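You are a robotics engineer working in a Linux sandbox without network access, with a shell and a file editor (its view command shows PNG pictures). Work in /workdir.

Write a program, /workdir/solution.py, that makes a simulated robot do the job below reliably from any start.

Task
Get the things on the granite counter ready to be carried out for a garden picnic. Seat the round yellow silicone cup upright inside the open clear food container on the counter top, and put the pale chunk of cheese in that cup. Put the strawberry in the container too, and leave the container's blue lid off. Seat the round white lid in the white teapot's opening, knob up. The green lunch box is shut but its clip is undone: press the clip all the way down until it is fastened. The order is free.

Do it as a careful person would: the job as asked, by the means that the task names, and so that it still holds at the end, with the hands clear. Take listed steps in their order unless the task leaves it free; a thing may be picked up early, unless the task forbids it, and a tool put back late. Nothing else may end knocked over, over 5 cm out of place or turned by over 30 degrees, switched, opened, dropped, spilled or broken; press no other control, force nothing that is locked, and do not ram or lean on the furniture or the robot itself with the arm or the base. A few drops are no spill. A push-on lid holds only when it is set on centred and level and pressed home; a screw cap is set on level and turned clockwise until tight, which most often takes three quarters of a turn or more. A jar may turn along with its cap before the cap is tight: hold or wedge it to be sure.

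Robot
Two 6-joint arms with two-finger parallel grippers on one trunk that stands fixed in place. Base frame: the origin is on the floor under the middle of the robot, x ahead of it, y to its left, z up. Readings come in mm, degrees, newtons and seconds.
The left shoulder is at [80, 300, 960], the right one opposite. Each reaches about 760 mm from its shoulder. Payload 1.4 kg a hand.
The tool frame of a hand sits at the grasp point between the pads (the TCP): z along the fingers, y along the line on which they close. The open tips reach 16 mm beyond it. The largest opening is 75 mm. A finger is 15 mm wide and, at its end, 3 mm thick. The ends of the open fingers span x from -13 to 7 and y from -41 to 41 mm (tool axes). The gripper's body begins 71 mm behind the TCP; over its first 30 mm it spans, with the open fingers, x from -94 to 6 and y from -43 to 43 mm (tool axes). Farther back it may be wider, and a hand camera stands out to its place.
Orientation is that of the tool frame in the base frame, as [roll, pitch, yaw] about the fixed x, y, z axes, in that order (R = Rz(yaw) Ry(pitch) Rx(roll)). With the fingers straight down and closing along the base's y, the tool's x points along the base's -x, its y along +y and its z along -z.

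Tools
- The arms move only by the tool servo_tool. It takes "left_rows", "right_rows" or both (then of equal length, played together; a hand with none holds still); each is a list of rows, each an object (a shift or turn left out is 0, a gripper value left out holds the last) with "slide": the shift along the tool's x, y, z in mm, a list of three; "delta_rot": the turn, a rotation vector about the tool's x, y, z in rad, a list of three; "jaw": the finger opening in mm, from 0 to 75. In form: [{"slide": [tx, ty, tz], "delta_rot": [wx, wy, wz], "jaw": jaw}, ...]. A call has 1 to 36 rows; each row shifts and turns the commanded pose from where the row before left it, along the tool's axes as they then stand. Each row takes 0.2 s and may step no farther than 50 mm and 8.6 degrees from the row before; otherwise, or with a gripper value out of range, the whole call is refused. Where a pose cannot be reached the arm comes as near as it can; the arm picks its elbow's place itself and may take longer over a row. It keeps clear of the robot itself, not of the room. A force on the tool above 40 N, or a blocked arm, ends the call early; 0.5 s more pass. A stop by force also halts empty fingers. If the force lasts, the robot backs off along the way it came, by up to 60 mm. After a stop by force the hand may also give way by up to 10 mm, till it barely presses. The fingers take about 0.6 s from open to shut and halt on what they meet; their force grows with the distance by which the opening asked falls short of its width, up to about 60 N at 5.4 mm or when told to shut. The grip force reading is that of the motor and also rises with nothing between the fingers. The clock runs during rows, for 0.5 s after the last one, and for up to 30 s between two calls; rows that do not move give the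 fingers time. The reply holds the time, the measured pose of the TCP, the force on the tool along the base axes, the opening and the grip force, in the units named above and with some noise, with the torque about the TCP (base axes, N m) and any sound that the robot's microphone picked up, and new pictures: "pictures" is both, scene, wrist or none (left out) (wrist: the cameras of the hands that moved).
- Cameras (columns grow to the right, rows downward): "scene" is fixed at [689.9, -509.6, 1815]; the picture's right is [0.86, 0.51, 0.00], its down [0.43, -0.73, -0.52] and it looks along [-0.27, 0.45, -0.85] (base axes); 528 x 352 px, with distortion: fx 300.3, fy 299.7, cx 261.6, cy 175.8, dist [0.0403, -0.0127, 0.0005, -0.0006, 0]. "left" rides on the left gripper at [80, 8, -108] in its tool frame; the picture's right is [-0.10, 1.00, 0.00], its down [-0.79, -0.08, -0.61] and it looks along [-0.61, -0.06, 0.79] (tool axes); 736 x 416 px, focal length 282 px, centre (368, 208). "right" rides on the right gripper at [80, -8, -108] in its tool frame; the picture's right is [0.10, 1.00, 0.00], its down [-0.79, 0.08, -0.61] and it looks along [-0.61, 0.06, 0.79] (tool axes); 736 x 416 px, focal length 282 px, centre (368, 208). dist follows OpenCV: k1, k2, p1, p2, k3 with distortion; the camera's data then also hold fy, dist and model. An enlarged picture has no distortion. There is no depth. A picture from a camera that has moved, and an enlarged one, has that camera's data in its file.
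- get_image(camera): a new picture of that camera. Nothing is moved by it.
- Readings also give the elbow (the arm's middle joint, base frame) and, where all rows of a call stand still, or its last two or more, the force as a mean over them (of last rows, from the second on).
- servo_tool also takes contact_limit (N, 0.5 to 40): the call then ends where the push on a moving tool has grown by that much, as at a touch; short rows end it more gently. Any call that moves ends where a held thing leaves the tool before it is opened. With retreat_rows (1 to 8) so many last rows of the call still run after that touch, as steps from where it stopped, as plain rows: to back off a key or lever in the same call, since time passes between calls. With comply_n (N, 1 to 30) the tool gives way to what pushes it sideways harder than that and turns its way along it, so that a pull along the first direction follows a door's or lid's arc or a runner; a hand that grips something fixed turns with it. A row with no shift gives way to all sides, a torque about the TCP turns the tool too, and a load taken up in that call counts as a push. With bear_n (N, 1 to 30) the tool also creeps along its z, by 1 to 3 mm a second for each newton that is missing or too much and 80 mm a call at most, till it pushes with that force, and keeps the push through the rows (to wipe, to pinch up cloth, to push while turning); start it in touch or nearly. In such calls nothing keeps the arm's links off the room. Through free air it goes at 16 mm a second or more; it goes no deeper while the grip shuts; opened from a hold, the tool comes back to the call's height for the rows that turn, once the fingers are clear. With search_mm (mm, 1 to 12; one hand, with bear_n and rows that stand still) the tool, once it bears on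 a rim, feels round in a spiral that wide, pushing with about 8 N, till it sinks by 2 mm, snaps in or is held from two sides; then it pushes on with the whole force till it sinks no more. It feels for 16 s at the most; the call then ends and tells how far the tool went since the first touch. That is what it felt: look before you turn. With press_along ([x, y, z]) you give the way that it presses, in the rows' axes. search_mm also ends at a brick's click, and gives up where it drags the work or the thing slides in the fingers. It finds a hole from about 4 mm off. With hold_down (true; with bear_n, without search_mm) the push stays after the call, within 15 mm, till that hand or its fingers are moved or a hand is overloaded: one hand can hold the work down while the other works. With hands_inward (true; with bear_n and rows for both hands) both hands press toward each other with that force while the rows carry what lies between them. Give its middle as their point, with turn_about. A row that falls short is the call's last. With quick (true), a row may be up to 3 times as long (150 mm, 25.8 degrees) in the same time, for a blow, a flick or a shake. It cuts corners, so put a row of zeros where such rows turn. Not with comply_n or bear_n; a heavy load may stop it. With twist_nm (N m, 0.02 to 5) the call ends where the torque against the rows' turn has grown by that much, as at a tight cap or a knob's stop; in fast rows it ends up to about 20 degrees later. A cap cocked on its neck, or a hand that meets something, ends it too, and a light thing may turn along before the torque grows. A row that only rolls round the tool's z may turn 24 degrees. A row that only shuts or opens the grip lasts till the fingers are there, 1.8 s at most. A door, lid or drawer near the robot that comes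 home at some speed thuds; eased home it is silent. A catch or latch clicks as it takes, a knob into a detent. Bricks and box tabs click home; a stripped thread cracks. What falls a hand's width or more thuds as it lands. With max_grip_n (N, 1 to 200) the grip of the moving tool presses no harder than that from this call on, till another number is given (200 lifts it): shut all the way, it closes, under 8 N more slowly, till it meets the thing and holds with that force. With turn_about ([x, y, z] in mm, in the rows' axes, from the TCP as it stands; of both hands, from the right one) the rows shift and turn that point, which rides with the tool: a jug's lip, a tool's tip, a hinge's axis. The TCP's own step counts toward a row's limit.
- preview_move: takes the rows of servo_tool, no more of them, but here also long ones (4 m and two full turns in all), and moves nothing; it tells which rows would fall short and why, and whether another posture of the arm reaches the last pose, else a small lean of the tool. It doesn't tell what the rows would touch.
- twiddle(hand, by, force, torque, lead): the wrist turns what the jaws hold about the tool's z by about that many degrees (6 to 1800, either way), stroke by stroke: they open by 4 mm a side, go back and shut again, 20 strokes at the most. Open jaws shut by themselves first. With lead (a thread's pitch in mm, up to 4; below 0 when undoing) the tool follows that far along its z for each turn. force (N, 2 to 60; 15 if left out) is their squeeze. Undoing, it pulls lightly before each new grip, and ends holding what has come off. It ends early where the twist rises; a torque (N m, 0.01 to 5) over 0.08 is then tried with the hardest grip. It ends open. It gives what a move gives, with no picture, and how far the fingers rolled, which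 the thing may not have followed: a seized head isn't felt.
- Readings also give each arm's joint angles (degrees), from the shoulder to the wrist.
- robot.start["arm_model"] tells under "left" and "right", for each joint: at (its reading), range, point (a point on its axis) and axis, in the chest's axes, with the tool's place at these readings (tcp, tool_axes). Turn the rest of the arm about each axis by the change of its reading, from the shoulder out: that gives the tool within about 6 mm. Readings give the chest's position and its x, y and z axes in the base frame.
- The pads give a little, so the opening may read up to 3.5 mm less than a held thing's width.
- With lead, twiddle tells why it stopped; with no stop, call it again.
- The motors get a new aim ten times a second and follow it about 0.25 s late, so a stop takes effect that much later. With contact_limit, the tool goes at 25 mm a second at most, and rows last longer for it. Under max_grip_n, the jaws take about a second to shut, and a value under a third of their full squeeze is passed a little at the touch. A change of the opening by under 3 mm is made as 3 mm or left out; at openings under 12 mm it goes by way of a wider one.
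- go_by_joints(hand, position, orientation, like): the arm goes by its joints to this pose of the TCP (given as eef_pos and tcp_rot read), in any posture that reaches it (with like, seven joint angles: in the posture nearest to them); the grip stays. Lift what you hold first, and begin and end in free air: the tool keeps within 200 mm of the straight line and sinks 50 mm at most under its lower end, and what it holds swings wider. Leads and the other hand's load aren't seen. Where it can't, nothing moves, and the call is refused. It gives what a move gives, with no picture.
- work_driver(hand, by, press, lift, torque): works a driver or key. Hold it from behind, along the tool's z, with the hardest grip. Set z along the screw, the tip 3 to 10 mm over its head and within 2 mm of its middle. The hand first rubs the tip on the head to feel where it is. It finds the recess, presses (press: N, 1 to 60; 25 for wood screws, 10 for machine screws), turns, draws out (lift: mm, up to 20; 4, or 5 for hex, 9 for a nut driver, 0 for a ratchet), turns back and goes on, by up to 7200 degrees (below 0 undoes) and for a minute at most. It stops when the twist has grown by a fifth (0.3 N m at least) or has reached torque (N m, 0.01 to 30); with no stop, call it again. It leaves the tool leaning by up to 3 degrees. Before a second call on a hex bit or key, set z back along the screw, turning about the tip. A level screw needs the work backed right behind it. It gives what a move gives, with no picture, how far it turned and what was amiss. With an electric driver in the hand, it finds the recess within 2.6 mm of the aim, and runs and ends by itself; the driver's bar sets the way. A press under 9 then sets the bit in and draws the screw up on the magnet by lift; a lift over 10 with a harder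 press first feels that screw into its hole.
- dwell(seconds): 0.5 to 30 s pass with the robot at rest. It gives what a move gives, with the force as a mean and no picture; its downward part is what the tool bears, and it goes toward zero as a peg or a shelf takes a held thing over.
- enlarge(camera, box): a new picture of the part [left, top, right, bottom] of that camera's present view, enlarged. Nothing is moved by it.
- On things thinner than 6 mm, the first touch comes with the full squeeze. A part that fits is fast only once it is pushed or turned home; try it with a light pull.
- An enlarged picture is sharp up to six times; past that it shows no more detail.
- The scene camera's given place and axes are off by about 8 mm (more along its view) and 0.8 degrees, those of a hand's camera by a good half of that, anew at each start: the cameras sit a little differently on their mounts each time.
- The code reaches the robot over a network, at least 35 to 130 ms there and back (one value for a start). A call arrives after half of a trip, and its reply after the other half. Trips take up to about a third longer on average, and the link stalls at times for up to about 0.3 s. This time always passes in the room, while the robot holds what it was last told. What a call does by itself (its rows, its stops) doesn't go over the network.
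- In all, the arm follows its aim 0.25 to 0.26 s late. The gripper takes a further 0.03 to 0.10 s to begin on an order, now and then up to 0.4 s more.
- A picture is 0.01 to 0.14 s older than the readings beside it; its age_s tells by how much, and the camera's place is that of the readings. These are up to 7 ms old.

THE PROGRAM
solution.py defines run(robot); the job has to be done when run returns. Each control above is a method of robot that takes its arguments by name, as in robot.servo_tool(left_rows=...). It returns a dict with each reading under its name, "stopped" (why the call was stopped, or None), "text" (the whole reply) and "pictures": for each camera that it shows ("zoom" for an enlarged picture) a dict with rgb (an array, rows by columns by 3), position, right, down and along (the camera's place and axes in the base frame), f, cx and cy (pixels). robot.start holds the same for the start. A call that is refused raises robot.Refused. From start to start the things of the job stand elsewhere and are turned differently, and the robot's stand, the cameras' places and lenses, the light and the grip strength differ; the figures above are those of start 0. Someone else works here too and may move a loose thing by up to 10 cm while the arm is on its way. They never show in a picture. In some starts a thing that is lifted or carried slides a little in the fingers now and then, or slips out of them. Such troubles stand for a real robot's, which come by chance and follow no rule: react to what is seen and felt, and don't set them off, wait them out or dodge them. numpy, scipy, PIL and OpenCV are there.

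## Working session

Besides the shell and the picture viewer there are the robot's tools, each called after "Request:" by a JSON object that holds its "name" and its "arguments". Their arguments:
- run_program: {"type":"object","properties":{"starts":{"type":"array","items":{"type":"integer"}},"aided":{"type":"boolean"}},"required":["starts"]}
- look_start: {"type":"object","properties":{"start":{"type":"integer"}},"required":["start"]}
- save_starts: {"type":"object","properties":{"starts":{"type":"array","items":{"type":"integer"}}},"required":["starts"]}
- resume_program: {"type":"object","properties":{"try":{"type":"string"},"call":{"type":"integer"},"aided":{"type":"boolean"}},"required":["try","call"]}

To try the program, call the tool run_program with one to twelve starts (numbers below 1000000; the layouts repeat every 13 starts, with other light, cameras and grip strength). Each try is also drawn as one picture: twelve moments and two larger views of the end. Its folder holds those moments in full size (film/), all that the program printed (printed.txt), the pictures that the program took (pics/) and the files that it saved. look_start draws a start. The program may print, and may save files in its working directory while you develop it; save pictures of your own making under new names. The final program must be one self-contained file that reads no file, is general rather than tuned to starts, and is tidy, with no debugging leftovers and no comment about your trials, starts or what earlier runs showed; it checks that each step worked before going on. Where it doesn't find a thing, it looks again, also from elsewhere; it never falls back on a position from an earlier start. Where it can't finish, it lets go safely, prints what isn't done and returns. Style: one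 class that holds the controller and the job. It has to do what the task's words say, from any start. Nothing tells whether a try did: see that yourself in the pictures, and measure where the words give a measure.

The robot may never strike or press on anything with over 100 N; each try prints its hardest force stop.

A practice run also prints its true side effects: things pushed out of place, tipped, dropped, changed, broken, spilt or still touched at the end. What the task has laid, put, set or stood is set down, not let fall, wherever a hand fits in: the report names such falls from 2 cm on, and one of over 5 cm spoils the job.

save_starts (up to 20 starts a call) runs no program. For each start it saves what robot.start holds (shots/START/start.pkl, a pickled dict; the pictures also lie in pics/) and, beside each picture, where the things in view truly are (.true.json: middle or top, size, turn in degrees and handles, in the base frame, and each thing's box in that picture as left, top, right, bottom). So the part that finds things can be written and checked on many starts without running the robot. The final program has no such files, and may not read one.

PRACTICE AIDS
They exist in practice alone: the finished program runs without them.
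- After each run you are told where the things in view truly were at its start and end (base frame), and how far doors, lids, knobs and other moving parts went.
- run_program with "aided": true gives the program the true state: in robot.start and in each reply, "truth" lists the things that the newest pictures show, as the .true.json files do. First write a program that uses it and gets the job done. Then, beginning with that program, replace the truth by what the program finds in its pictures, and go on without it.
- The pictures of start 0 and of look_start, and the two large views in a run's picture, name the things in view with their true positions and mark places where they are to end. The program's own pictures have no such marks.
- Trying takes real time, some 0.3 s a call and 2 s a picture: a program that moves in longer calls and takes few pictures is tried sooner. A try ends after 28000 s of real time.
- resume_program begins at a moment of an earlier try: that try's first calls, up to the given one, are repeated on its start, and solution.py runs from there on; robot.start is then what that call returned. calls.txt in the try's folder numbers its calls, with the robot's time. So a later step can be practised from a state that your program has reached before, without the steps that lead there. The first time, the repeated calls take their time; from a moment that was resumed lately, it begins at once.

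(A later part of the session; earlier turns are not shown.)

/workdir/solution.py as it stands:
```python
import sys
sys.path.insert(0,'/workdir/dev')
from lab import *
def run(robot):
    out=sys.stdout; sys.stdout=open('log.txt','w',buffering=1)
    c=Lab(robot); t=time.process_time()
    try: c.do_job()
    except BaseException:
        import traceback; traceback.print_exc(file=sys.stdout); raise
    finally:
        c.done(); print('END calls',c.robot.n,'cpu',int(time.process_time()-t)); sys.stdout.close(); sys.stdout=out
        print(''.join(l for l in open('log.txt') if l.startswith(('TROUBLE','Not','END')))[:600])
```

Request:
{"name": "run_program", "arguments": {"starts": [4,1,6,12], "aided": true}}

```text
start 4: the program ran to its end; ended at 327 s after 174 calls; force stops 0; side effects: none; picture: runs/050_start4/film.png
truly, at the start (base frame, mm): muffin cup middle [490.0, 100.0, 930.0], turned 100.0 degrees; food container middle [619.0, -80.0, 943.0], turned -85.0 degrees; parmesan chunk middle [432.0, -13.0, 927.0], turned 89.0 degrees; strawberry middle [509.0, -24.0, 928.0], turned 119.0 degrees; teapot lid middle [470.0, -195.0, 934.0], turned -55.0 degrees; teapot middle [698.0, -313.0, 973.0], turned -114.0 degrees; lunch box clip middle [539.0, 234.0, 976.0], turned to 90.0 degrees (shut 0.0, open 90.0); dishwasher start button middle [426.0, -475.0, 835.0], slid to -0.0 (shut 0.0, open 3.0); lunch box middle [626.0, 234.0, 936.0], turned -90.0 degrees; lunch box lid middle [627.0, 236.0, 982.0], turned to -0.0 degrees (shut 0.0, open 105.0); narrow cabinet drawer middle [631.0, 237.0, 775.0], slid to 0.0 (shut 0.0, open 400.0); dishwasher door middle [455.0, -272.0, 489.0], turned to 0.0 degrees (shut 0.0, open 88.0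)
truly, at the end (base frame, mm): muffin cup middle [620.0, -67.0, 934.0], turned 67.0 degrees; food container middle [619.0, -80.0, 943.0], turned -85.0 degrees; parmesan chunk middle [619.0, -67.0, 947.0], turned 21.0 degrees; strawberry middle [642.0, -109.0, 932.0], turned 83.0 degrees; teapot lid middle [701.0, -319.0, 1043.0], turned -65.0 degrees; teapot middle [699.0, -315.0, 973.0], turned -110.0 degrees; lunch box clip middle [550.0, 234.0, 949.0], turned to 0.0 degrees (shut 0.0, open 90.0); dishwasher start button middle [426.0, -475.0, 835.0], slid to -0.0 (shut 0.0, open 3.0); lunch box lid middle [627.0, 236.0, 982.0], turned to -0.0 degrees (shut 0.0, open 105.0); lunch box middle [626.0, 234.0, 936.0], turned -90.0 degrees
truly, parts that move: lunch box clip turns from 0 (shut) to 90 (open) degrees: 90 at the start, -0 to 90 on the way, 0 at the end; dishwasher start button slides from 0 (shut) to 3 (open) mm: -0 at the start, -0 to -0 on the way, -0 at the end; lunch box lid turns from 0 (shut) to 105 (open) degrees: -0 at the start, -0 to -0 on the way, -0 at the end; narrow cabinet drawer slides from 0 (shut) to 400 (open) mm: 0 at the start, 0 to 0 on the way, 0 at the end; dishwasher door turns from 0 (shut) to 88 (open) degrees: 0 at the start, 0 to 0 on the way, 0 at the end; toaster cancel button slides from 0 (shut) to 3 (open) mm: -0 at the start, -0 to -0 on the way, -0 at the end; garbage disposal switch turns from -24 (shut) to 24 (open) degrees: -24 at the start, -24 to -24 on the way, -24 at the end
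TROUBLE the lid is not where it was
END calls 174 cpu 57

start 1: the program ran to its end; ended at 400 s after 213 calls; force stops 0; side effects: none; picture: runs/050_start1/film.png
truly, at the start (base frame, mm): muffin cup middle [635.0, 82.0, 930.0], turned -5.0 degrees; food container middle [617.0, -63.0, 943.0], turned 173.0 degrees; parmesan chunk middle [506.0, -62.0, 927.0], turned 11.0 degrees; strawberry middle [440.0, 66.0, 928.0], turned -36.0 degrees; teapot lid middle [515.0, -283.0, 934.0], turned -9.0 degrees; teapot middle [749.0, -286.0, 973.0], turned -57.0 degrees; lunch box clip middle [539.0, 252.0, 976.0], turned to 90.0 degrees (shut 0.0, open 90.0); dishwasher start button middle [426.0, -575.0, 835.0], slid to -0.0 (shut 0.0, open 3.0); lunch box middle [626.0, 252.0, 936.0], turned -90.0 degrees; lunch box lid middle [627.0, 254.0, 982.0], turned to -0.0 degrees (shut 0.0, open 105.0); narrow cabinet drawer middle [631.0, 137.0, 775.0], slid to 0.0 (shut 0.0, open 400.0); dishwasher door middle [455.0, -372.0, 489.0], turned to 0.0 degrees (shut 0.0, open 88.0)
truly, at the end (base frame, mm): muffin cup middle [639.0, -73.0, 934.0], turned -46.0 degrees; food container middle [617.0, -63.0, 943.0], turned 173.0 degrees; parmesan chunk middle [637.0, -74.0, 945.0], turned -1.0 degrees; strawberry middle [586.0, -45.0, 932.0], turned -77.0 degrees; teapot lid middle [755.0, -290.0, 1043.0], turned -11.0 degrees; teapot middle [750.0, -287.0, 973.0], turned -55.0 degrees; lunch box clip middle [550.0, 252.0, 949.0], turned to 0.0 degrees (shut 0.0, open 90.0); dishwasher start button middle [426.0, -575.0, 835.0], slid to -0.0 (shut 0.0, open 3.0); lunch box lid middle [627.0, 254.0, 982.0], turned to -0.0 degrees (shut 0.0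, open 105.0); lunch box middle [627.0, 252.0, 936.0], turned -90.0 degrees
truly, parts that move: lunch box clip turns from 0 (shut) to 90 (open) degrees: 90 at the start, 0 to 90 on the way, 0 at the end; dishwasher start button slides from 0 (shut) to 3 (open) mm: -0 at the start, -0 to -0 on the way, -0 at the end; lunch box lid turns from 0 (shut) to 105 (open) degrees: -0 at the start, -0 to -0 on the way, -0 at the end; narrow cabinet drawer slides from 0 (shut) to 400 (open) mm: 0 at the start, 0 to 0 on the way, 0 at the end; dishwasher door turns from 0 (shut) to 88 (open) degrees: 0 at the start, 0 to 0 on the way, 0 at the end; toaster cancel button slides from 0 (shut) to 3 (open) mm: -0 at the start, -0 to -0 on the way, -0 at the end; toaster dial turns from 0 (shut) to 240 (open) degrees: 120 at the start, 120 to 120 on the way, 120 at the end; garbage disposal switch turns from -24 (shut) to 24 (open) degrees: -24 at the start, -24 to -24 on the way, -24 at the end
END calls 213 cpu 72

start 6: the program ran to its end; ended at 313 s after 164 calls; force stops 0; side effects: none; picture: runs/050_start6/film.png
truly, at the start (base frame, mm): muffin cup middle [601.0, 159.0, 930.0], turned 20.0 degrees; food container middle [552.0, 43.0, 943.0], turned -8.0 degrees; parmesan chunk middle [415.0, 53.0, 927.0], turned 166.0 degrees; strawberry middle [408.0, 195.0, 928.0], turned -22.0 degrees; teapot lid middle [467.0, -99.0, 934.0], turned 7.0 degrees; teapot middle [682.0, -249.0, 973.0], turned 25.0 degrees; lunch box clip middle [489.0, 367.0, 976.0], turned to 90.0 degrees (shut 0.0, open 90.0); dishwasher start button middle [376.0, -325.0, 835.0], slid to -0.0 (shut 0.0, open 3.0); lunch box middle [576.0, 367.0, 936.0], turned -90.0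 degrees; lunch box lid middle [577.0, 369.0, 982.0], turned to -0.0 degrees (shut 0.0, open 105.0); narrow cabinet drawer middle [581.0, 387.0, 775.0], slid to 0.0 (shut 0.0, open 400.0); dishwasher door middle [405.0, -122.0, 489.0], turned to 0.0 degrees (shut 0.0, open 88.0)
truly, at the end (base frame, mm): muffin cup middle [574.0, 32.0, 934.0], turned -2.0 degrees; food container middle [552.0, 43.0, 943.0], turned -8.0 degrees; parmesan chunk middle [573.0, 32.0, 951.0], turned 150.0 degrees; strawberry middle [532.0, 45.0, 932.0], turned -10.0 degrees; teapot lid middle [688.0, -248.0, 1043.0], turned -5.0 degrees; teapot middle [682.0, -249.0, 973.0], turned 25.0 degrees; lunch box clip middle [502.0, 367.0, 949.0], turned to 0.0 degrees (shut 0.0, open 90.0); lunch box lid middle [579.0, 369.0, 982.0], turned to -0.0 degrees (shut 0.0, open 105.0); lunch box middle [578.0, 367.0, 936.0], turned -90.0 degrees
truly, parts that move: lunch box clip turns from 0 (shut) to 90 (open) degrees: 90 at the start, 0 to 90 on the way, 0 at the end; dishwasher start button slides from 0 (shut) to 3 (open) mm: -0 at the start, -0 to -0 on the way, -0 at the end; lunch box lid turns from 0 (shut) to 105 (open) degrees: -0 at the start, -0 to -0 on the way, -0 at the end; narrow cabinet drawer slides from 0 (shut) to 400 (open) mm: 0 at the start, 0 to 0 on the way, 0 at the end; dishwasher door turns from 0 (shut) to 88 (open) degrees: 0 at the start, 0 to 0 on the way, 0 at the end; garbage disposal switch turns from -24 (shut) to 24 (open) degrees: -24 at the start, -24 to -24 on the way, -24 at the end; toaster cancel button slides from 0 (shut) to 3 (open) mm: -0 at the start, -0 to -0 on the way, -0 at the end
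END calls 164 cpu 57

start 12: the program ran to its end; ended at 518 s after 279 calls; force stops 0; side effects: none; picture: runs/050_start12/film.png
truly, at the start (base frame, mm): muffin cup middle [577.0, 188.0, 930.0], turned 142.0 degrees; food container middle [726.0, -9.0, 943.0], turned -11.0 degrees; parmesan chunk middle [602.0, 15.0, 927.0], turned 77.0 degrees; strawberry middle [629.0, 105.0, 928.0], turned -16.0 degrees; teapot lid middle [570.0, -153.0, 934.0], turned 100.0 degrees; teapot middle [721.0, -330.0, 973.0], turned 4.0 degrees; lunch box clip middle [639.0, 319.0, 976.0], turned to 90.0 degrees (shut 0.0, open 90.0); dishwasher start button middle [526.0, -275.0, 835.0], slid to -0.0 (shut 0.0, open 3.0); lunch box middle [726.0, 319.0, 936.0], turned -90.0 degrees; lunch box lid middle [727.0, 321.0, 982.0], turned to -0.0 degrees (shut 0.0, open 105.0); narrow cabinet drawer middle [731.0, 437.0, 775.0], slid to 0.0 (shut 0.0, open 400.0)
truly, at the end (base frame, mm): muffin cup middle [717.0, -10.0, 934.0], turned 85.0 degrees; food container middle [703.0, 4.0, 943.0], turned -18.0 degrees; parmesan chunk middle [717.0, -8.0, 943.0], turned 85.0 degrees; strawberry middle [670.0, 15.0, 932.0], turned -145.0 degrees; teapot lid middle [734.0, -328.0, 1043.0], turned 96.0 degrees; teapot middle [727.0, -329.0, 973.0], turned 6.0 degrees; lunch box clip middle [656.0, 319.0, 949.0], turned to 0.0 degrees (shut 0.0, open 90.0); dishwasher start button middle [526.0, -275.0, 835.0], slid to -0.0 (shut 0.0, open 3.0); lunch box lid middle [733.0, 321.0, 982.0], turned to -0.0 degrees (shut 0.0, open 105.0); lunch box middle [732.0, 319.0, 936.0], turned -90.0 degrees
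truly, parts that move: lunch box clip turns from 0 (shut) to 90 (open) degrees: 90 at the start, 0 to 90 on the way, 0 at the end; dishwasher start button slides from 0 (shut) to 3 (open) mm: -0 at the start, -0 to -0 on the way, -0 at the end; lunch box lid turns from 0 (shut) to 105 (open) degrees: -0 at the start, -0 to -0 on the way, -0 at the end; narrow cabinet drawer slides from 0 (shut) to 400 (open) mm: 0 at the start, 0 to 0 on the way, 0 at the end; garbage disposal switch turns from -24 (shut) to 24 (open) degrees: -24 at the start, -24 to -24 on the way, -24 at the end; dishwasher door turns from 0 (shut) to 88 (open) degrees: 0 at the start, 0 to 0 on the way, 0 at the end
END calls 279 cpu 98
```

```bash
cd /workdir; ls; wc -l dev/core.py; cat dev/make.py
```

```text
dev
pics
runs
shots
solution.py
start0
1568 dev/core.py
"""core.py -> solution.py without the development lines"""
L=[l for l in open('/workdir/dev/core.py') if not (l.rstrip().endswith('#dev') or l.lstrip().startswith(('self.debug(','self.mark(')))]
s=''.join(L); compile(s,'s','exec'); assert 'debug' not in s and '#dev' not in s
open('/workdir/solution.py','w').write(s); print(len(L),'lines; longest',max(map(len,L)))
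```

```bash
cd /workdir/dev; sed -n 1,520p core.py
```

```text
"""Gets the picnic things on the granite counter ready, by sight and touch."""
from contextlib import suppress
from types import SimpleNamespace

import cv2
import numpy as np
from scipy import ndimage, optimize
from scipy.spatial.transform import Rotation

TOP = 914.0                                    # height of the counter top, mm
UP = np.array([0.0, 0.0, 1.0])
SIDE = {'left': 1, 'right': -1}
OTHER = {'left': 'right', 'right': 'left'}

# The arm. Joints, in degrees: swing, shoulder, elbow, wrist pitch, lean, roll.
SHOULDER = {'left': np.array([60.0, 300, 960]), 'right': np.array([60.0, -300, 960])}
HUB, UPPER_ARM, FOREARM, WRIST, ELBOW_SET = 20.0, 264.0, 252.3, 73.8, 13.8
TOOL = np.array([44.1, 0, 166.7])
STIFFNESS = np.array([80, 80, 80, 10, 10, 10])  # of the joints, N m a radian
PLAY = np.array([.13, .04, 0, 0, .05, .03])     # of the joints' gears, degrees either way
PARK = (20, 5, 70, 86, 0, 0)
SURVEY = ((-5, 12, 62, 86, 0, 0), (-30, 15, 52, 86, 0, 0), (-15, 25, 25, 75, 0, 90),
          (-10, 25, 25, 75, 0, -90), (-25, 32, 42, 80, 0, 0))
# Spread of an arm's errors: joints, base shift, base turn, tool shift, tool turn, sag.
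ARM_SPREAD = np.array([1, 1, 1.5, 3, 2, 3, 10, 5, 5, .5, .7, .6, .7, .9, 2.5, .3, .4, 1.3, .7, .7, .7, .4])

# A finger in the tool frame: its thickness along z, and its back edge.
FINGER_Z = np.array([-62, -46, -40, -30, -20, -10, 0, 8, 16.0])
FINGER_THICK = np.array([23.5, 22.6, 20.1, 15.8, 11.5, 7.3, 5.5, 4, 2.5])
BACK_X = np.array([-94, -70, -40, -30, -20, -10, -4.0])
BACK_Z = np.array([-71, -55, -23, -10.9, 1.6, 10.4, 14.9])

# Maps of the counter top: cell to base frame, and size.
FINE, FINE_SIZE = np.array([[1.5, 0, 270], [0, 1.5, -650], [0, 0, 1]]), (480, 868)
COARSE, COARSE_SIZE = np.array([[4.0, 0, 270], [0, 4, -650], [0, 0, 1]]), (180, 326)
CELLS = np.dstack(np.meshgrid(*map(np.arange, COARSE_SIZE))) * COARSE[0, 0] + COARSE[:2, 2]


def turn(axis, degrees):
    """Rotation matrices about one coordinate axis."""
    a = np.radians(np.asarray(degrees, float))
    R = np.zeros(a.shape + (3, 3))
    i, j = (axis + 1) % 3, (axis + 2) % 3
    R[..., axis, axis] = 1
    R[..., i, i] = R[..., j, j] = np.cos(a)
    R[..., j, i] = np.sin(a)
    R[..., i, j] = -np.sin(a)
    return R


def spin(degrees):
    """Rotation matrices from rotation vectors."""
    return Rotation.from_rotvec(np.array(degrees, float), degrees=True).as_matrix()


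def unspin(R):
    return Rotation.from_matrix(R).as_rotvec(degrees=True)


def flip(R):
    return np.swapaxes(R, -1, -2)


def aimed(heading, tilt, roll=0):
    """The tool with its fingers tilted from straight down toward a heading."""
    return turn(2, heading) @ turn(1, 180 - np.asarray(tilt, float)) @ turn(2, roll)


def tilt_of(R):
    return np.degrees(np.arccos(np.clip(-R[..., 2, 2], -1, 1)))


def norm(v):
    return np.linalg.norm(v, axis=-1)


def links(hand, q):
    """Shoulder, elbow, wrist, hand root, and the tool's place and axes."""
    q = np.asarray(q, float)
    swing = turn(2, q[..., 0])
    shoulder = SHOULDER[hand] + swing[..., 0] * HUB
    elbow = shoulder + (swing @ turn(1, q[..., 1]))[..., 2] * UPPER_ARM
    wrist = elbow + (swing @ turn(1, q[..., 1] + q[..., 2] - ELBOW_SET))[..., 2] * FOREARM
    pitched = swing @ turn(1, q[..., 1:4].sum(-1))
    root = wrist + pitched[..., 2] * WRIST
    R = pitched @ turn(0, q[..., 4]) @ turn(2, q[..., 5])
    return shoulder, elbow, wrist, root, root + R @ TOOL, R


def joints(hand, p, R):
    """The joint angles for a tool pose, and the mm of reach to spare."""
    root = p - R @ TOOL - SHOULDER[hand]
    swing = np.degrees(np.arctan2(root[..., 1], root[..., 0]))
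    M = flip(turn(2, swing)) @ R
    lean = -np.degrees(np.arcsin(np.clip(M[..., 1, 2], -1, 1)))
    roll = np.degrees(np.arctan2(M[..., 1, 0], M[..., 1, 1]))
    pitch = (np.arctan2(M[..., 0, 2], M[..., 2, 2]) + 1) % (2 * np.pi) - 1
    out = norm(root[..., :2]) - HUB - WRIST * np.sin(pitch)
    up = root[..., 2] - WRIST * np.cos(pitch)
    span = np.hypot(out, up)
    bend = np.arccos(np.clip((span ** 2 - UPPER_ARM ** 2 - FOREARM ** 2) / (2 * UPPER_ARM * FOREARM), -1, 1))
    shoulder = np.degrees(np.arctan2(out, up) - np.arctan2(FOREARM * np.sin(bend), UPPER_ARM + FOREARM * np.cos(bend)))
    elbow = np.degrees(bend) + ELBOW_SET
    q = np.stack([swing, shoulder, elbow, np.degrees(pitch) - shoulder - elbow, lean, roll], -1)
    return q, UPPER_ARM + FOREARM - span


def bent_pose(hand, q, errors):
    """Where the tool truly is at these joint readings, given the arm's errors."""
    shoulder, elbow, wrist, root, _, R = links(hand, q)
    swing, weight = turn(2, q[..., 0]), root + R @ [30, 0, 70]
    sag = np.zeros(q.shape)
    for i, (joint, axis, arm) in enumerate(((shoulder, 0, 400), (elbow, 0, 300), (wrist, 0, 120), (root, 1, 40))):
        sag[..., i + 1] = errors[18 + i] * ((weight - joint) * swing[..., axis]).sum(-1) / arm
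    p, R = links(hand, q + errors[:6] + sag)[4:]
    base = spin(errors[9:12])
    p = (p + R @ errors[12:15] - SHOULDER[hand]) @ base.T + SHOULDER[hand] + errors[6:9]
    return p, base @ R @ spin(errors[15:18])


def shape(cue, profile, core=(0, 0), wall=0, top=(), extras=(), radius=0, heights=()):
    """A thing whose outside lies `profile` (offset, height) off a rectangle of half sides `core`.

    It holds its hull's points, a table of distances to it and balls (x, y, z, r) for what sticks out.
    `radius` and `heights` tell where its bulk is, `cue` which colour cue shows its outline.
    """
    profile = np.array(profile, float)
    a = np.linspace(0, np.pi / 2, 7 if core[0] else 13)
    hull = np.unique(np.vstack([np.c_[i * (core[0] + r * np.cos(a)), j * (core[1] + r * np.sin(a)), np.full(len(a), z)]
                                for r, z in profile for i in (1, -1) for j in (1, -1)]).round(3), axis=0)
    inside = np.maximum(profile[::-1] - [wall, 0], [0, wall]) if wall else np.reshape(top, (-1, 2))
    section = np.vstack([[-200, -200], [profile[0, 0], -200], profile, inside])
    section = np.vstack([section, [-200, section[-1, 1]]])
    solid = cv2.fillPoly(np.zeros((640, 640), np.uint8), [((section + 100) * 2).round().astype(np.int32)], 1)
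    distance = (ndimage.distance_transform_edt(1 - solid) - ndimage.distance_transform_edt(solid)) / 2
    extras = np.reshape(extras, (-1, 4))
    return SimpleNamespace(cue=cue, hull=hull, core=np.array(core), distance=distance, extras=extras,
                           rough=hull[::len(hull) // 40 + 1], extent=np.r_[norm(hull), norm(extras[:, :3]) + extras[:, 3]].max(),
                           radius=radius, heights=heights, yaws=range(0, 180, 10) if core[0] else (0,))


def distance_to(thing, local):
    """The distance of points, given in a thing's own frame, from that thing."""
    d = abs(local[..., :2]) - thing.core
    offset = norm(np.maximum(d, 0)) + np.minimum(d.max(-1), 0)
    cell = ((np.stack([local[..., 2], offset]) + 100) * 2 + .5).clip(0, 639).astype(int)
    distance = thing.distance[cell[0], cell[1]]
    for ball in thing.extras:
        distance = np.minimum(distance, norm(local - ball[:3]) - ball[3])
    return distance


def standing(x, y, yaw=0.0, height=0.0):
    """The pose of a thing that stands level: the middle of its foot, its tilts about x and y, and its yaw."""
    return np.array([x, y, TOP + height, 0, 0, yaw])


def axes_of(at):
    return spin(at[..., 3:] * [1, 1, 0]) @ turn(2, at[..., 5])


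def pose_of(p, A):
    """The pose of a thing at this place with these axes."""
    axis = np.cross(UP, A[:, 2])
    tilt = axis / (norm(axis) + 1e-9) * np.degrees(np.arctan2(norm(axis), A[2, 2]))
    rest = spin(-tilt) @ A
    return np.r_[p, tilt[:2], np.degrees(np.arctan2(rest[1, 0], rest[0, 0]))]


def placed(points, at):
    """A thing's points when it is at this pose, or at each of these."""
    return points @ flip(axes_of(at)) + at[..., None, :3]


def mapped(H, points):
    w = points @ H[:, :2].T + H[:, 2]
    return w[..., :2] / w[..., 2:]


def project(view, points):
    d = (points - view.p) @ view.C
    return d[..., :2] / np.maximum(d[..., 2:], 1) * view.K[0, 0] + view.K[:2, 2]


def plane_to_picture(view, height=0.0, nudge=None):
    """Homography from a level plane over the counter to the picture."""
    p, C = (view.p, view.C) if nudge is None else (view.p + nudge[:3], spin(nudge[3:]) @ view.C)
    return view.K @ C.T @ np.array([[1, 0, -p[0]], [0, 1, -p[1]], [0, 0, TOP + height - p[2]]])


def sample(image, pixels):
    u = pixels.astype(np.float32)
    return cv2.remap(image, u[..., 0], u[..., 1], cv2.INTER_LINEAR)


def blur(image, sigma):
    return cv2.GaussianBlur(image.astype(np.float32), (0, 0), sigma)


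def ramp(values, low, high):
    return np.clip((values - low) / (high - low), 0, 1).astype(np.float32)


THINGS = {
    'box': shape('green', [(10, 0), (14.5, 6.3), (14.5, 69.3), (12.7, 73.3)], core=(90.3, 54.4), radius=85, heights=(25, 60),
                 extras=[(x, y, 62, 14) for x in (-14, 0, 14) for y in (76, 92)] + [(x, 72, 48, 10) for x in (40, 60, 80)]),
    'cup': shape('yellow', [(21.4, 0), (33.8, 30.5)], wall=2, radius=26, heights=(12, 22)),
    'berry': shape('red', [(14 * np.sin(a), 11.7 - 11.7 * np.cos(a)) for a in np.linspace(.2, 2.94, 8)],
                   extras=[(0, 0, 18, 11)], radius=11, heights=(12,)),
    'cheese': shape('pale', [(1, 0), (2, 2), (2, 24), (1, 26)], core=(17, 14), radius=17, heights=(13,)),
    'teapot': shape('cool', [(45.4, 0), (52.9, 10), (60.7, 25), (67.9, 40), (71, 55), (70.2, 70), (66.3, 85), (63.3, 95),
                             (58.9, 104), (50, 111), (41.8, 117.8)], radius=55, heights=(25, 55, 85),
                    extras=[(x, 0, z, r) for x, z, r in (
                        (88, 98, 9), (98, 95, 9), (106, 89, 9), (113, 80, 9), (116, 70, 9), (114, 60, 9), (108, 50, 9),
                        (91, 35, 9), (-90, 52, 17), (-99, 62, 14), (-104, 75, 12), (-108, 87, 11), (-116, 101, 9), (-124, 115, 8))]),
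    'lid': shape('cool', [(37, 0), (43.8, 8.5), (42.8, 10.5), (30, 18), (12, 24)], radius=36, heights=(13,),
                 top=[(6, 26), (6, 30), (10, 33), (10, 37), (6, 40)]),
    'container': shape('cool', [(22, 0), (29, 50), (29, 57.5)], core=(34.5, 22.3), wall=3, radius=45, heights=(12, 45)),
}


def pinches(depth, *sites):
    """Tool poses in a thing's frame that close on sites (spot, normal, width), the tips so deep under the spot."""
    z = np.linspace(16, -60, 153)
    outline = np.r_[np.c_[0 * z + 6.5, 0 * z, z], np.c_[np.interp(z, BACK_Z, BACK_X), 0 * z, z], np.linspace([6.5, 0, 16], [-4, 0, 16], 22)]
    found = []
    for spot, normal, width in sites:
        normal = normal / norm(normal)
        down = normal * normal[2] - UP
        down /= norm(down)
        for angle in range(0, 86, 5):
            along, _, deep = turn(1, -angle) @ outline.T
            section = along[abs(deep - deep.max() + depth) < .5]
            middle = [min((section.min() + section.max()) / 2, section.min() + 10), 0, deep.max() - depth]
            for y in (normal, -normal):
                R = np.c_[np.cross(y, down), y, down]
                found.append((spot - R @ middle, R @ turn(1, -angle), -down, width))
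    p, R, out, width = map(np.array, zip(*found))
    return SimpleNamespace(p=p, R=R, out=out, width=width)


def handling(pinch, squeeze, wide, narrow, host=None, rest=0, spots=None, lean=0, over=0):
    """How a thing is moved: its pinches, their force and the jaws' play before and after them.

    It belongs in `host`, `rest` mm over its foot. It is carried `over` mm above that foot, and may be let go
    within the bounds `spots` of the host's frame, leaning by up to `lean` degrees.
    """
    return SimpleNamespace(**locals())


HANDLING = {
    'lid': handling(pinches(7, ([0, 0, 35], [0, 1, 0], 20)), 30, 24, 14,
                    'teapot', 109, ((0, 0), (0, 0), (110.5, 110.5)), 0, 135),
    'berry': handling(pinches(7, ([0, 0, 13], [0, 1, 0], 28)), 1.5, 24, 4,
                      'container', 3, ((-40, 40), (-28, 28), (5, 18)), 10, 76),
    'cup': handling(pinches(12, ([32.8, 0, 30.5], [.93, 0, -.37], 3)), 8, 22, 10,
                    'container', 3, ((-23, 23), (-11, 11), (4.5, 14)), 5, 78),
    'cheese': handling(pinches(9, ([0, 0, 17], [0, 1, 0], 32), ([0, 0, 17], [1, 0, 0], 38)), 2.5, 24, 5,
                       'cup', 18, ((-2, 2), (-2, 2), (19, 27)), 10, 73),
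    'container': handling(pinches(18, *[([x, 50 * s, 57.5], [0, s, -.1], 3) for x in (-22, 0, 22) for s in (1, -1)],
                                  *[([62 * s, 0, 57.5], [s, 0, -.1], 3) for s in (1, -1)]), 20, 22, 12)}


class Trouble(Exception):
    """Something is not as the plan needs it."""


class Picnic:
    """The controller of both arms and the job."""

    def __init__(self, robot):
        self.robot = robot
        self.reply = robot.start
        self.errors = {hand: np.zeros(len(ARM_SPREAD)) for hand in SIDE}
        self.lag = {hand: np.zeros(6) for hand in SIDE}
        self.fixes = {hand: [] for hand in SIDE}
        self.mount = {}
        self.white = {}
        self.texture = np.zeros(FINE_SIZE[::-1], np.float32)
        self.cover = np.zeros(FINE_SIZE[::-1], np.float32)
        self.edge = None
        self.at = {}
        self.doubted = set()
        self.held = None
        self.home = None
        self.clicks = 0
        self.chance = np.random.default_rng(0)

    # ---------------------------------------------------------------- moving

    def reading(self, hand):
        """The tool's pose as the motors tell it."""
        roll, pitch, yaw = self.reply[hand + '_tcp_rot']
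        return np.array(self.reply[hand + '_eef_pos'], float), turn(2, yaw) @ turn(1, pitch) @ turn(0, roll)

    def posture(self, hand):
        return joints(hand, *self.reading(hand))[0]

    def gap(self, hand):
        return self.reply[hand + '_finger_gap']

    def pose(self, hand):
        """The tool's true pose."""
        return bent_pose(hand, self.posture(hand) - self.lag[hand], self.errors[hand])

    def order_for(self, hand, p, R):
        """The pose to ask for so that the tool truly gets to (p, R)."""
        ask_p, ask_R = p, R
        for _ in range(3):
            q = joints(hand, ask_p, ask_R)[0]
            plain_p, plain_R = links(hand, q)[4:]
            true_p, true_R = bent_pose(hand, q, self.errors[hand])
            ask_p, ask_R = p + plain_p - true_p, R @ flip(true_R) @ plain_R
        return ask_p, ask_R

    def play(self, hand, rows, **options):
        """Send rows; tells whether they ran to their end."""
        for i in range(0, len(rows), 36):
            q = self.posture(hand)
            self.reply = self.robot.servo_tool(**{hand + '_rows': rows[i:i + 36]}, **options)
            self.lag[hand] = np.clip(self.lag[hand] + self.posture(hand) - q, -PLAY, PLAY)
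            self.clicks += any(line.startswith('heard') and 'click' in line for line in self.reply['text'].splitlines())
            stop = self.reply['stopped']
            if stop and ('left the tool' not in stop or self.held and not self.feels_held()):
                raise Trouble(stop)
            if stop or 'out of reach' in self.reply['text']:
                return False
        return True

    @staticmethod
    def rows(places, axes, jaw=None):
        """The steps from each of these poses to the next."""
        rows = [{'slide': (R0.T @ (p - p0)).tolist(), 'delta_rot': np.radians(unspin(R0.T @ R)).tolist()}
                for p0, R0, p, R in zip(places, axes, places[1:], axes[1:])]
        if jaw is not None:
            rows[0]['jaw'] = float(jaw)
        return rows

    def follow(self, hand, places, axes, jaw=None):
        """Take the tool from where it is read through these poses, and let it come to rest."""
        p, R = self.reading(hand)
        return self.play(hand, self.rows([p, *places], [R, *axes], jaw) + [{}] * min(len(places) // 3, 4))

    def line(self, hand, p, R=None, step=20):
        """Move straight to a true pose."""
        for _ in range(3):
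            p0, R0 = self.pose(hand)
            w = np.zeros(3) if R is None else unspin(R0.T @ R)
            count = int(max(norm(p - p0) / step, norm(w) / 5)) + 1
            t = np.arange(1, count + 1)[:, None] / count
            if self.follow(hand, *self.order_for(hand, p0 + (p - p0) * t, R0 @ spin(w * t))):
                break

    def reach(self, hand, p, R, within):
        """Move by the joints to a true pose, and mend what their friction leaves of the way."""
        for _ in range(2):
            here, axes = self.pose(hand)
            if norm(here - p) > 8 or norm(unspin(axes.T @ R)) > 2:
                self.swing(hand, self.slack(hand, p, R)[0], 18)
        if self.mend(hand, p, within) > within + 8:
            raise Trouble('the hand did not get to its place')

    def mend(self, hand, p, within, give=np.inf):
        """Bring the tool to a true place with the wrist at rest; gives how far off it stays.

        Where it stays `give` mm behind on its way down, something bears it, and the push is taken back.
        """
        behind = []
        for i in range(12):
            way = p - self.pose(hand)[0]
            if norm(way * [1, 1, .6]) < within * (1 + i / 12):
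                break
            if sum(behind[1:]) > give:
                self.shift(hand, sum(behind) * UP, 2)
                break
            self.shift(hand, way, 3)
            behind.append(self.pose(hand)[0][2] - p[2])
        return norm(p - self.pose(hand)[0])

    def lift(self, hand, way):
        """Raise the tool by the swing and the shoulder alone, so that it does not stray as the other joints reverse."""
        p = self.pose(hand)[0] + way
        for _ in range(3):
            way = p - self.pose(hand)[0]
            if way[2] > 6:
                self.shift(hand, way, 2)

    def shift(self, hand, way, count):
        """Ask so many of the first joints for a short move of the tool."""
        q = self.posture(hand)
        p = bent_pose(hand, q + .1 * np.eye(count + 1, 6, -1), self.errors[hand])[0]
        J = (p[1:] - p[0]) / .1
        q[:count] += np.linalg.solve(J @ J.T + .3 * np.eye(count), J @ way)
        self.swing(hand, q, 12)

    @staticmethod
    def between(hand, q0, q1, step=32):
        """Postures from q0 to q1 in steps that one row can make."""
        p, R = links(hand, np.linspace(q0, q1, 21))[4:]
        count = 20 * max(norm(np.diff(p, axis=0)).max(), norm(unspin(flip(R[:-1]) @ R[1:])).max() * 4.6) / step
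        return np.linspace(q0, q1, int(count) + 2)[1:]

    def swing(self, hand, q, step=32, jaw=None):
        """Move by the joints to a posture."""
        return self.follow(hand, *links(hand, self.between(hand, self.posture(hand), q, step))[4:], jaw)

    def jaws(self, hand, opening, **options):
        return self.play(hand, [{'jaw': float(opening)}, {}, {}, {}], **options)

    @staticmethod
    def mirrored(hand, q):
        s = SIDE[hand]
        return np.array(q, float) * [s, 1, 1, 1, s, s]

    # -------------------------------------------------------------- planning

    def slack(self, hand, p, R):
        """The postures for true poses, and how far (mm or degrees) they are from the arm's limits."""
        q, spare = joints(hand, *self.order_for(hand, p, R))
        limits = np.stack([spare - 6, 88 - abs(q[..., 3]), 85 - abs(q[..., 4]), 116 - abs(q[..., 5]), 160 - q[..., 2], q[..., 1] + 40])
        return q, limits.min(0)

    def hand_balls(self, hand):
        """Points in the tool frame that outline the shut fingers, and balls (x, y, z, r) that fill the rest of the hand."""
        z = np.r_[16:-40:-4, -40:-63:-7]
        thick, back = np.interp(z, FINGER_Z, FINGER_THICK), np.interp(z, BACK_Z, BACK_X)
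        fingers = np.vstack([np.c_[x, side * (y + .01), z] for side in (1, -1)
                             for x, y in ((6.5 + 0 * z, 0 * z), (6.5 + 0 * z, thick), (back, 0 * z), (back, thick / 2 + 1.5))])
        origin, C = self.mount[hand]
        camera = (origin + [80, 8 * SIDE[hand], -108]) / 2 - 15 * C[:, 2]
        body = [(x, y, z, 14) for x in (-6, -30, -55, -80) for y in (-31, 0, 31) for z in (-72, -92)]
        body += [(-44, 0, z, 36) for z in (-125, -150, -175)]
        body += [(*camera + C @ [x, y, z], 3) for x in (-12, 12) for y in (-12, 12) for z in (-12, 0, 12)]
        body += [(*(camera * t + np.array([0, 0, -115]) * (1 - t)), 8) for t in (0, .2, .4, .6)]
        return fingers, np.array(body)

    def room(self, points, skip=()):
        """The distance of points from the counter, the cabinet over it and the things."""
        ahead, over = self.edge - points[..., 0], points[..., 2] - TOP
        room = np.hypot(np.maximum(ahead, 0), np.maximum(over, 0)) + np.minimum(np.maximum(ahead, over), 0)
        room = np.minimum(room + 30 * ('counter' in skip), np.maximum(ahead + 280, 430 - over))
        for name, at in self.at.items():
            if name not in skip:
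                offset = points - at[:3]
                near = np.einsum('...i,...i', offset, offset) < (THINGS[name].extent + 60) ** 2
                room[near] = np.minimum(room[near], distance_to(THINGS[name], offset[near] @ axes_of(at)))
        return room

    def clearance(self, hand, p, R, gap, gripped=()):
        """How far the fingers, and how far the rest of the arm, keep off everything at true poses."""
        fingers, body = self.hand_balls(hand)
        _, elbow, wrist = links(hand, joints(hand, p, R)[0])[:3]
        arm = wrist[..., None, :] + (elbow - wrist)[..., None, :] * np.linspace(0, .8, 6)[:, None]
        spread = np.sign(fingers[:, 1:2]) * (R[..., 1] * np.reshape(gap, (-1, 1)) / 2).reshape(p.shape)[..., None, :]
        near = self.room(fingers @ flip(R) + p[..., None, :] + spread, gripped).min(-1)
        far = (self.room(body[:, :3] @ flip(R) + p[..., None, :]) - body[:, 3]).min(-1)
        return near, np.minimum(far, self.room(arm).min(-1) - 42)

    def risk(self, hand, p, R, gap, out, gripped):
        """How tight it is for the hand to be at these poses and to leave them along `out`."""
        q, slack = self.slack(hand, p, R)
        risk = np.where(slack > 0, 6 * np.exp(-slack.clip(0) / 6) + (q[:, 4] / 60) ** 2 + (q[:, 5] / 120) ** 2, np.inf)
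        risk += (tilt_of(R) / 70 - .3) ** 2
        for height in (0, 25):
            within = np.flatnonzero(risk < 100)
            for i in np.array_split(within, len(within) // 1000 + 1):
                if len(i):
                    fingers, body = self.clearance(hand, p[i] + height * out[i], R[i], gap[i], (gripped, 'counter'))
                    risk[i] += (8 * np.exp(-fingers / 2.5) + 8 * np.exp(-body / 6)) / (1 + height / 10)
        return risk

    def stances(self, hand, name, pinch, poses, play):
        """The tool's poses for each pinch of a thing at each of these poses, and their risks."""
        A = axes_of(poses)
        p, R, out = placed(pinch.p, poses), A[:, None] @ pinch.R, pinch.out @ flip(A)
        gap = np.tile(pinch.width + play, len(A))
        risk = self.risk(hand, p.reshape(-1, 3), R.reshape(-1, 3, 3), gap, out.reshape(-1, 3), name)
        return SimpleNamespace(p=p, R=R, out=out, risk=risk.reshape(len(A), -1))

    def own_risk(self, name, poses):
        """How near a thing comes to the others on its way down to these poses."""
        points = placed(THINGS[name].rough, poses)
        room = np.minimum(*(self.room(points + height * UP, (name, 'counter')).min(1) for height in (8, 18)))
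        return 6 * np.exp(-room / 2.5)

    def raised(self, hand, p, R, height, back=0.0, lean=45):
        """A pose so much higher and back along the fingers, tilted (by `lean` at most) or drawn in as the reach needs it."""
        p = p + height * UP - back * R[:, 2]
        outward = np.r_[(p - SHOULDER[hand])[:2], 0]
        outward /= norm(outward)
        extra, inward = (g.ravel() for g in np.meshgrid(np.arange(0, lean + 1, 1.5), np.arange(0, 181, 10)))
        places, axes = p - inward[:, None] * outward, spin(extra[:, None] * np.cross(outward, UP)) @ R
        slack = self.slack(hand, places, axes)[1]
        best = np.argmin(extra + inward + 100 * np.maximum(5 - slack, 0))
        return places[best], axes[best]

    def nodded(self, hand, p, R, height):
        """The pose so much higher from which the shoulder alone brings the tool down to the given one."""
        q = self.slack(hand, p, R)[0]
        q[1] -= np.degrees(height / (norm((p - SHOULDER[hand])[:2]) - HUB))
        return bent_pose(hand, q, self.errors[hand])

    def hover(self, hand, p, R, height):
        """A pose over and before the given one from which the camera sees both the work and the granite."""
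        axis = np.cross(UP, R[:, 2])
        axis /= norm(axis) + 1e-9
        back = np.clip(2.5 * (tilt_of(R) - 30), 0, 50) * np.cross(axis, UP)
        return self.raised(hand, p - back, spin(max(tilt_of(R) - 42, 0) * axis) @ R, height, lean=3)

    def sighted(self, hand):
        """Whether the hand points down enough for its camera to see the counter."""
        return tilt_of(self.pose(hand)[1]) < 62

    def way_to(self, hand, q, gap):
        """The postures along the first of some ways to q that keeps well clear of everything."""
        q0 = self.posture(hand)
        ends = [bent_pose(hand, end, self.errors[hand]) for end in (q0, q)]
        ways = [[q]]
        for height in (30, 60, 110, 170):
            first, last = (self.slack(hand, *self.raised(hand, *end, height, height / 4))[0] for end in ends)
```

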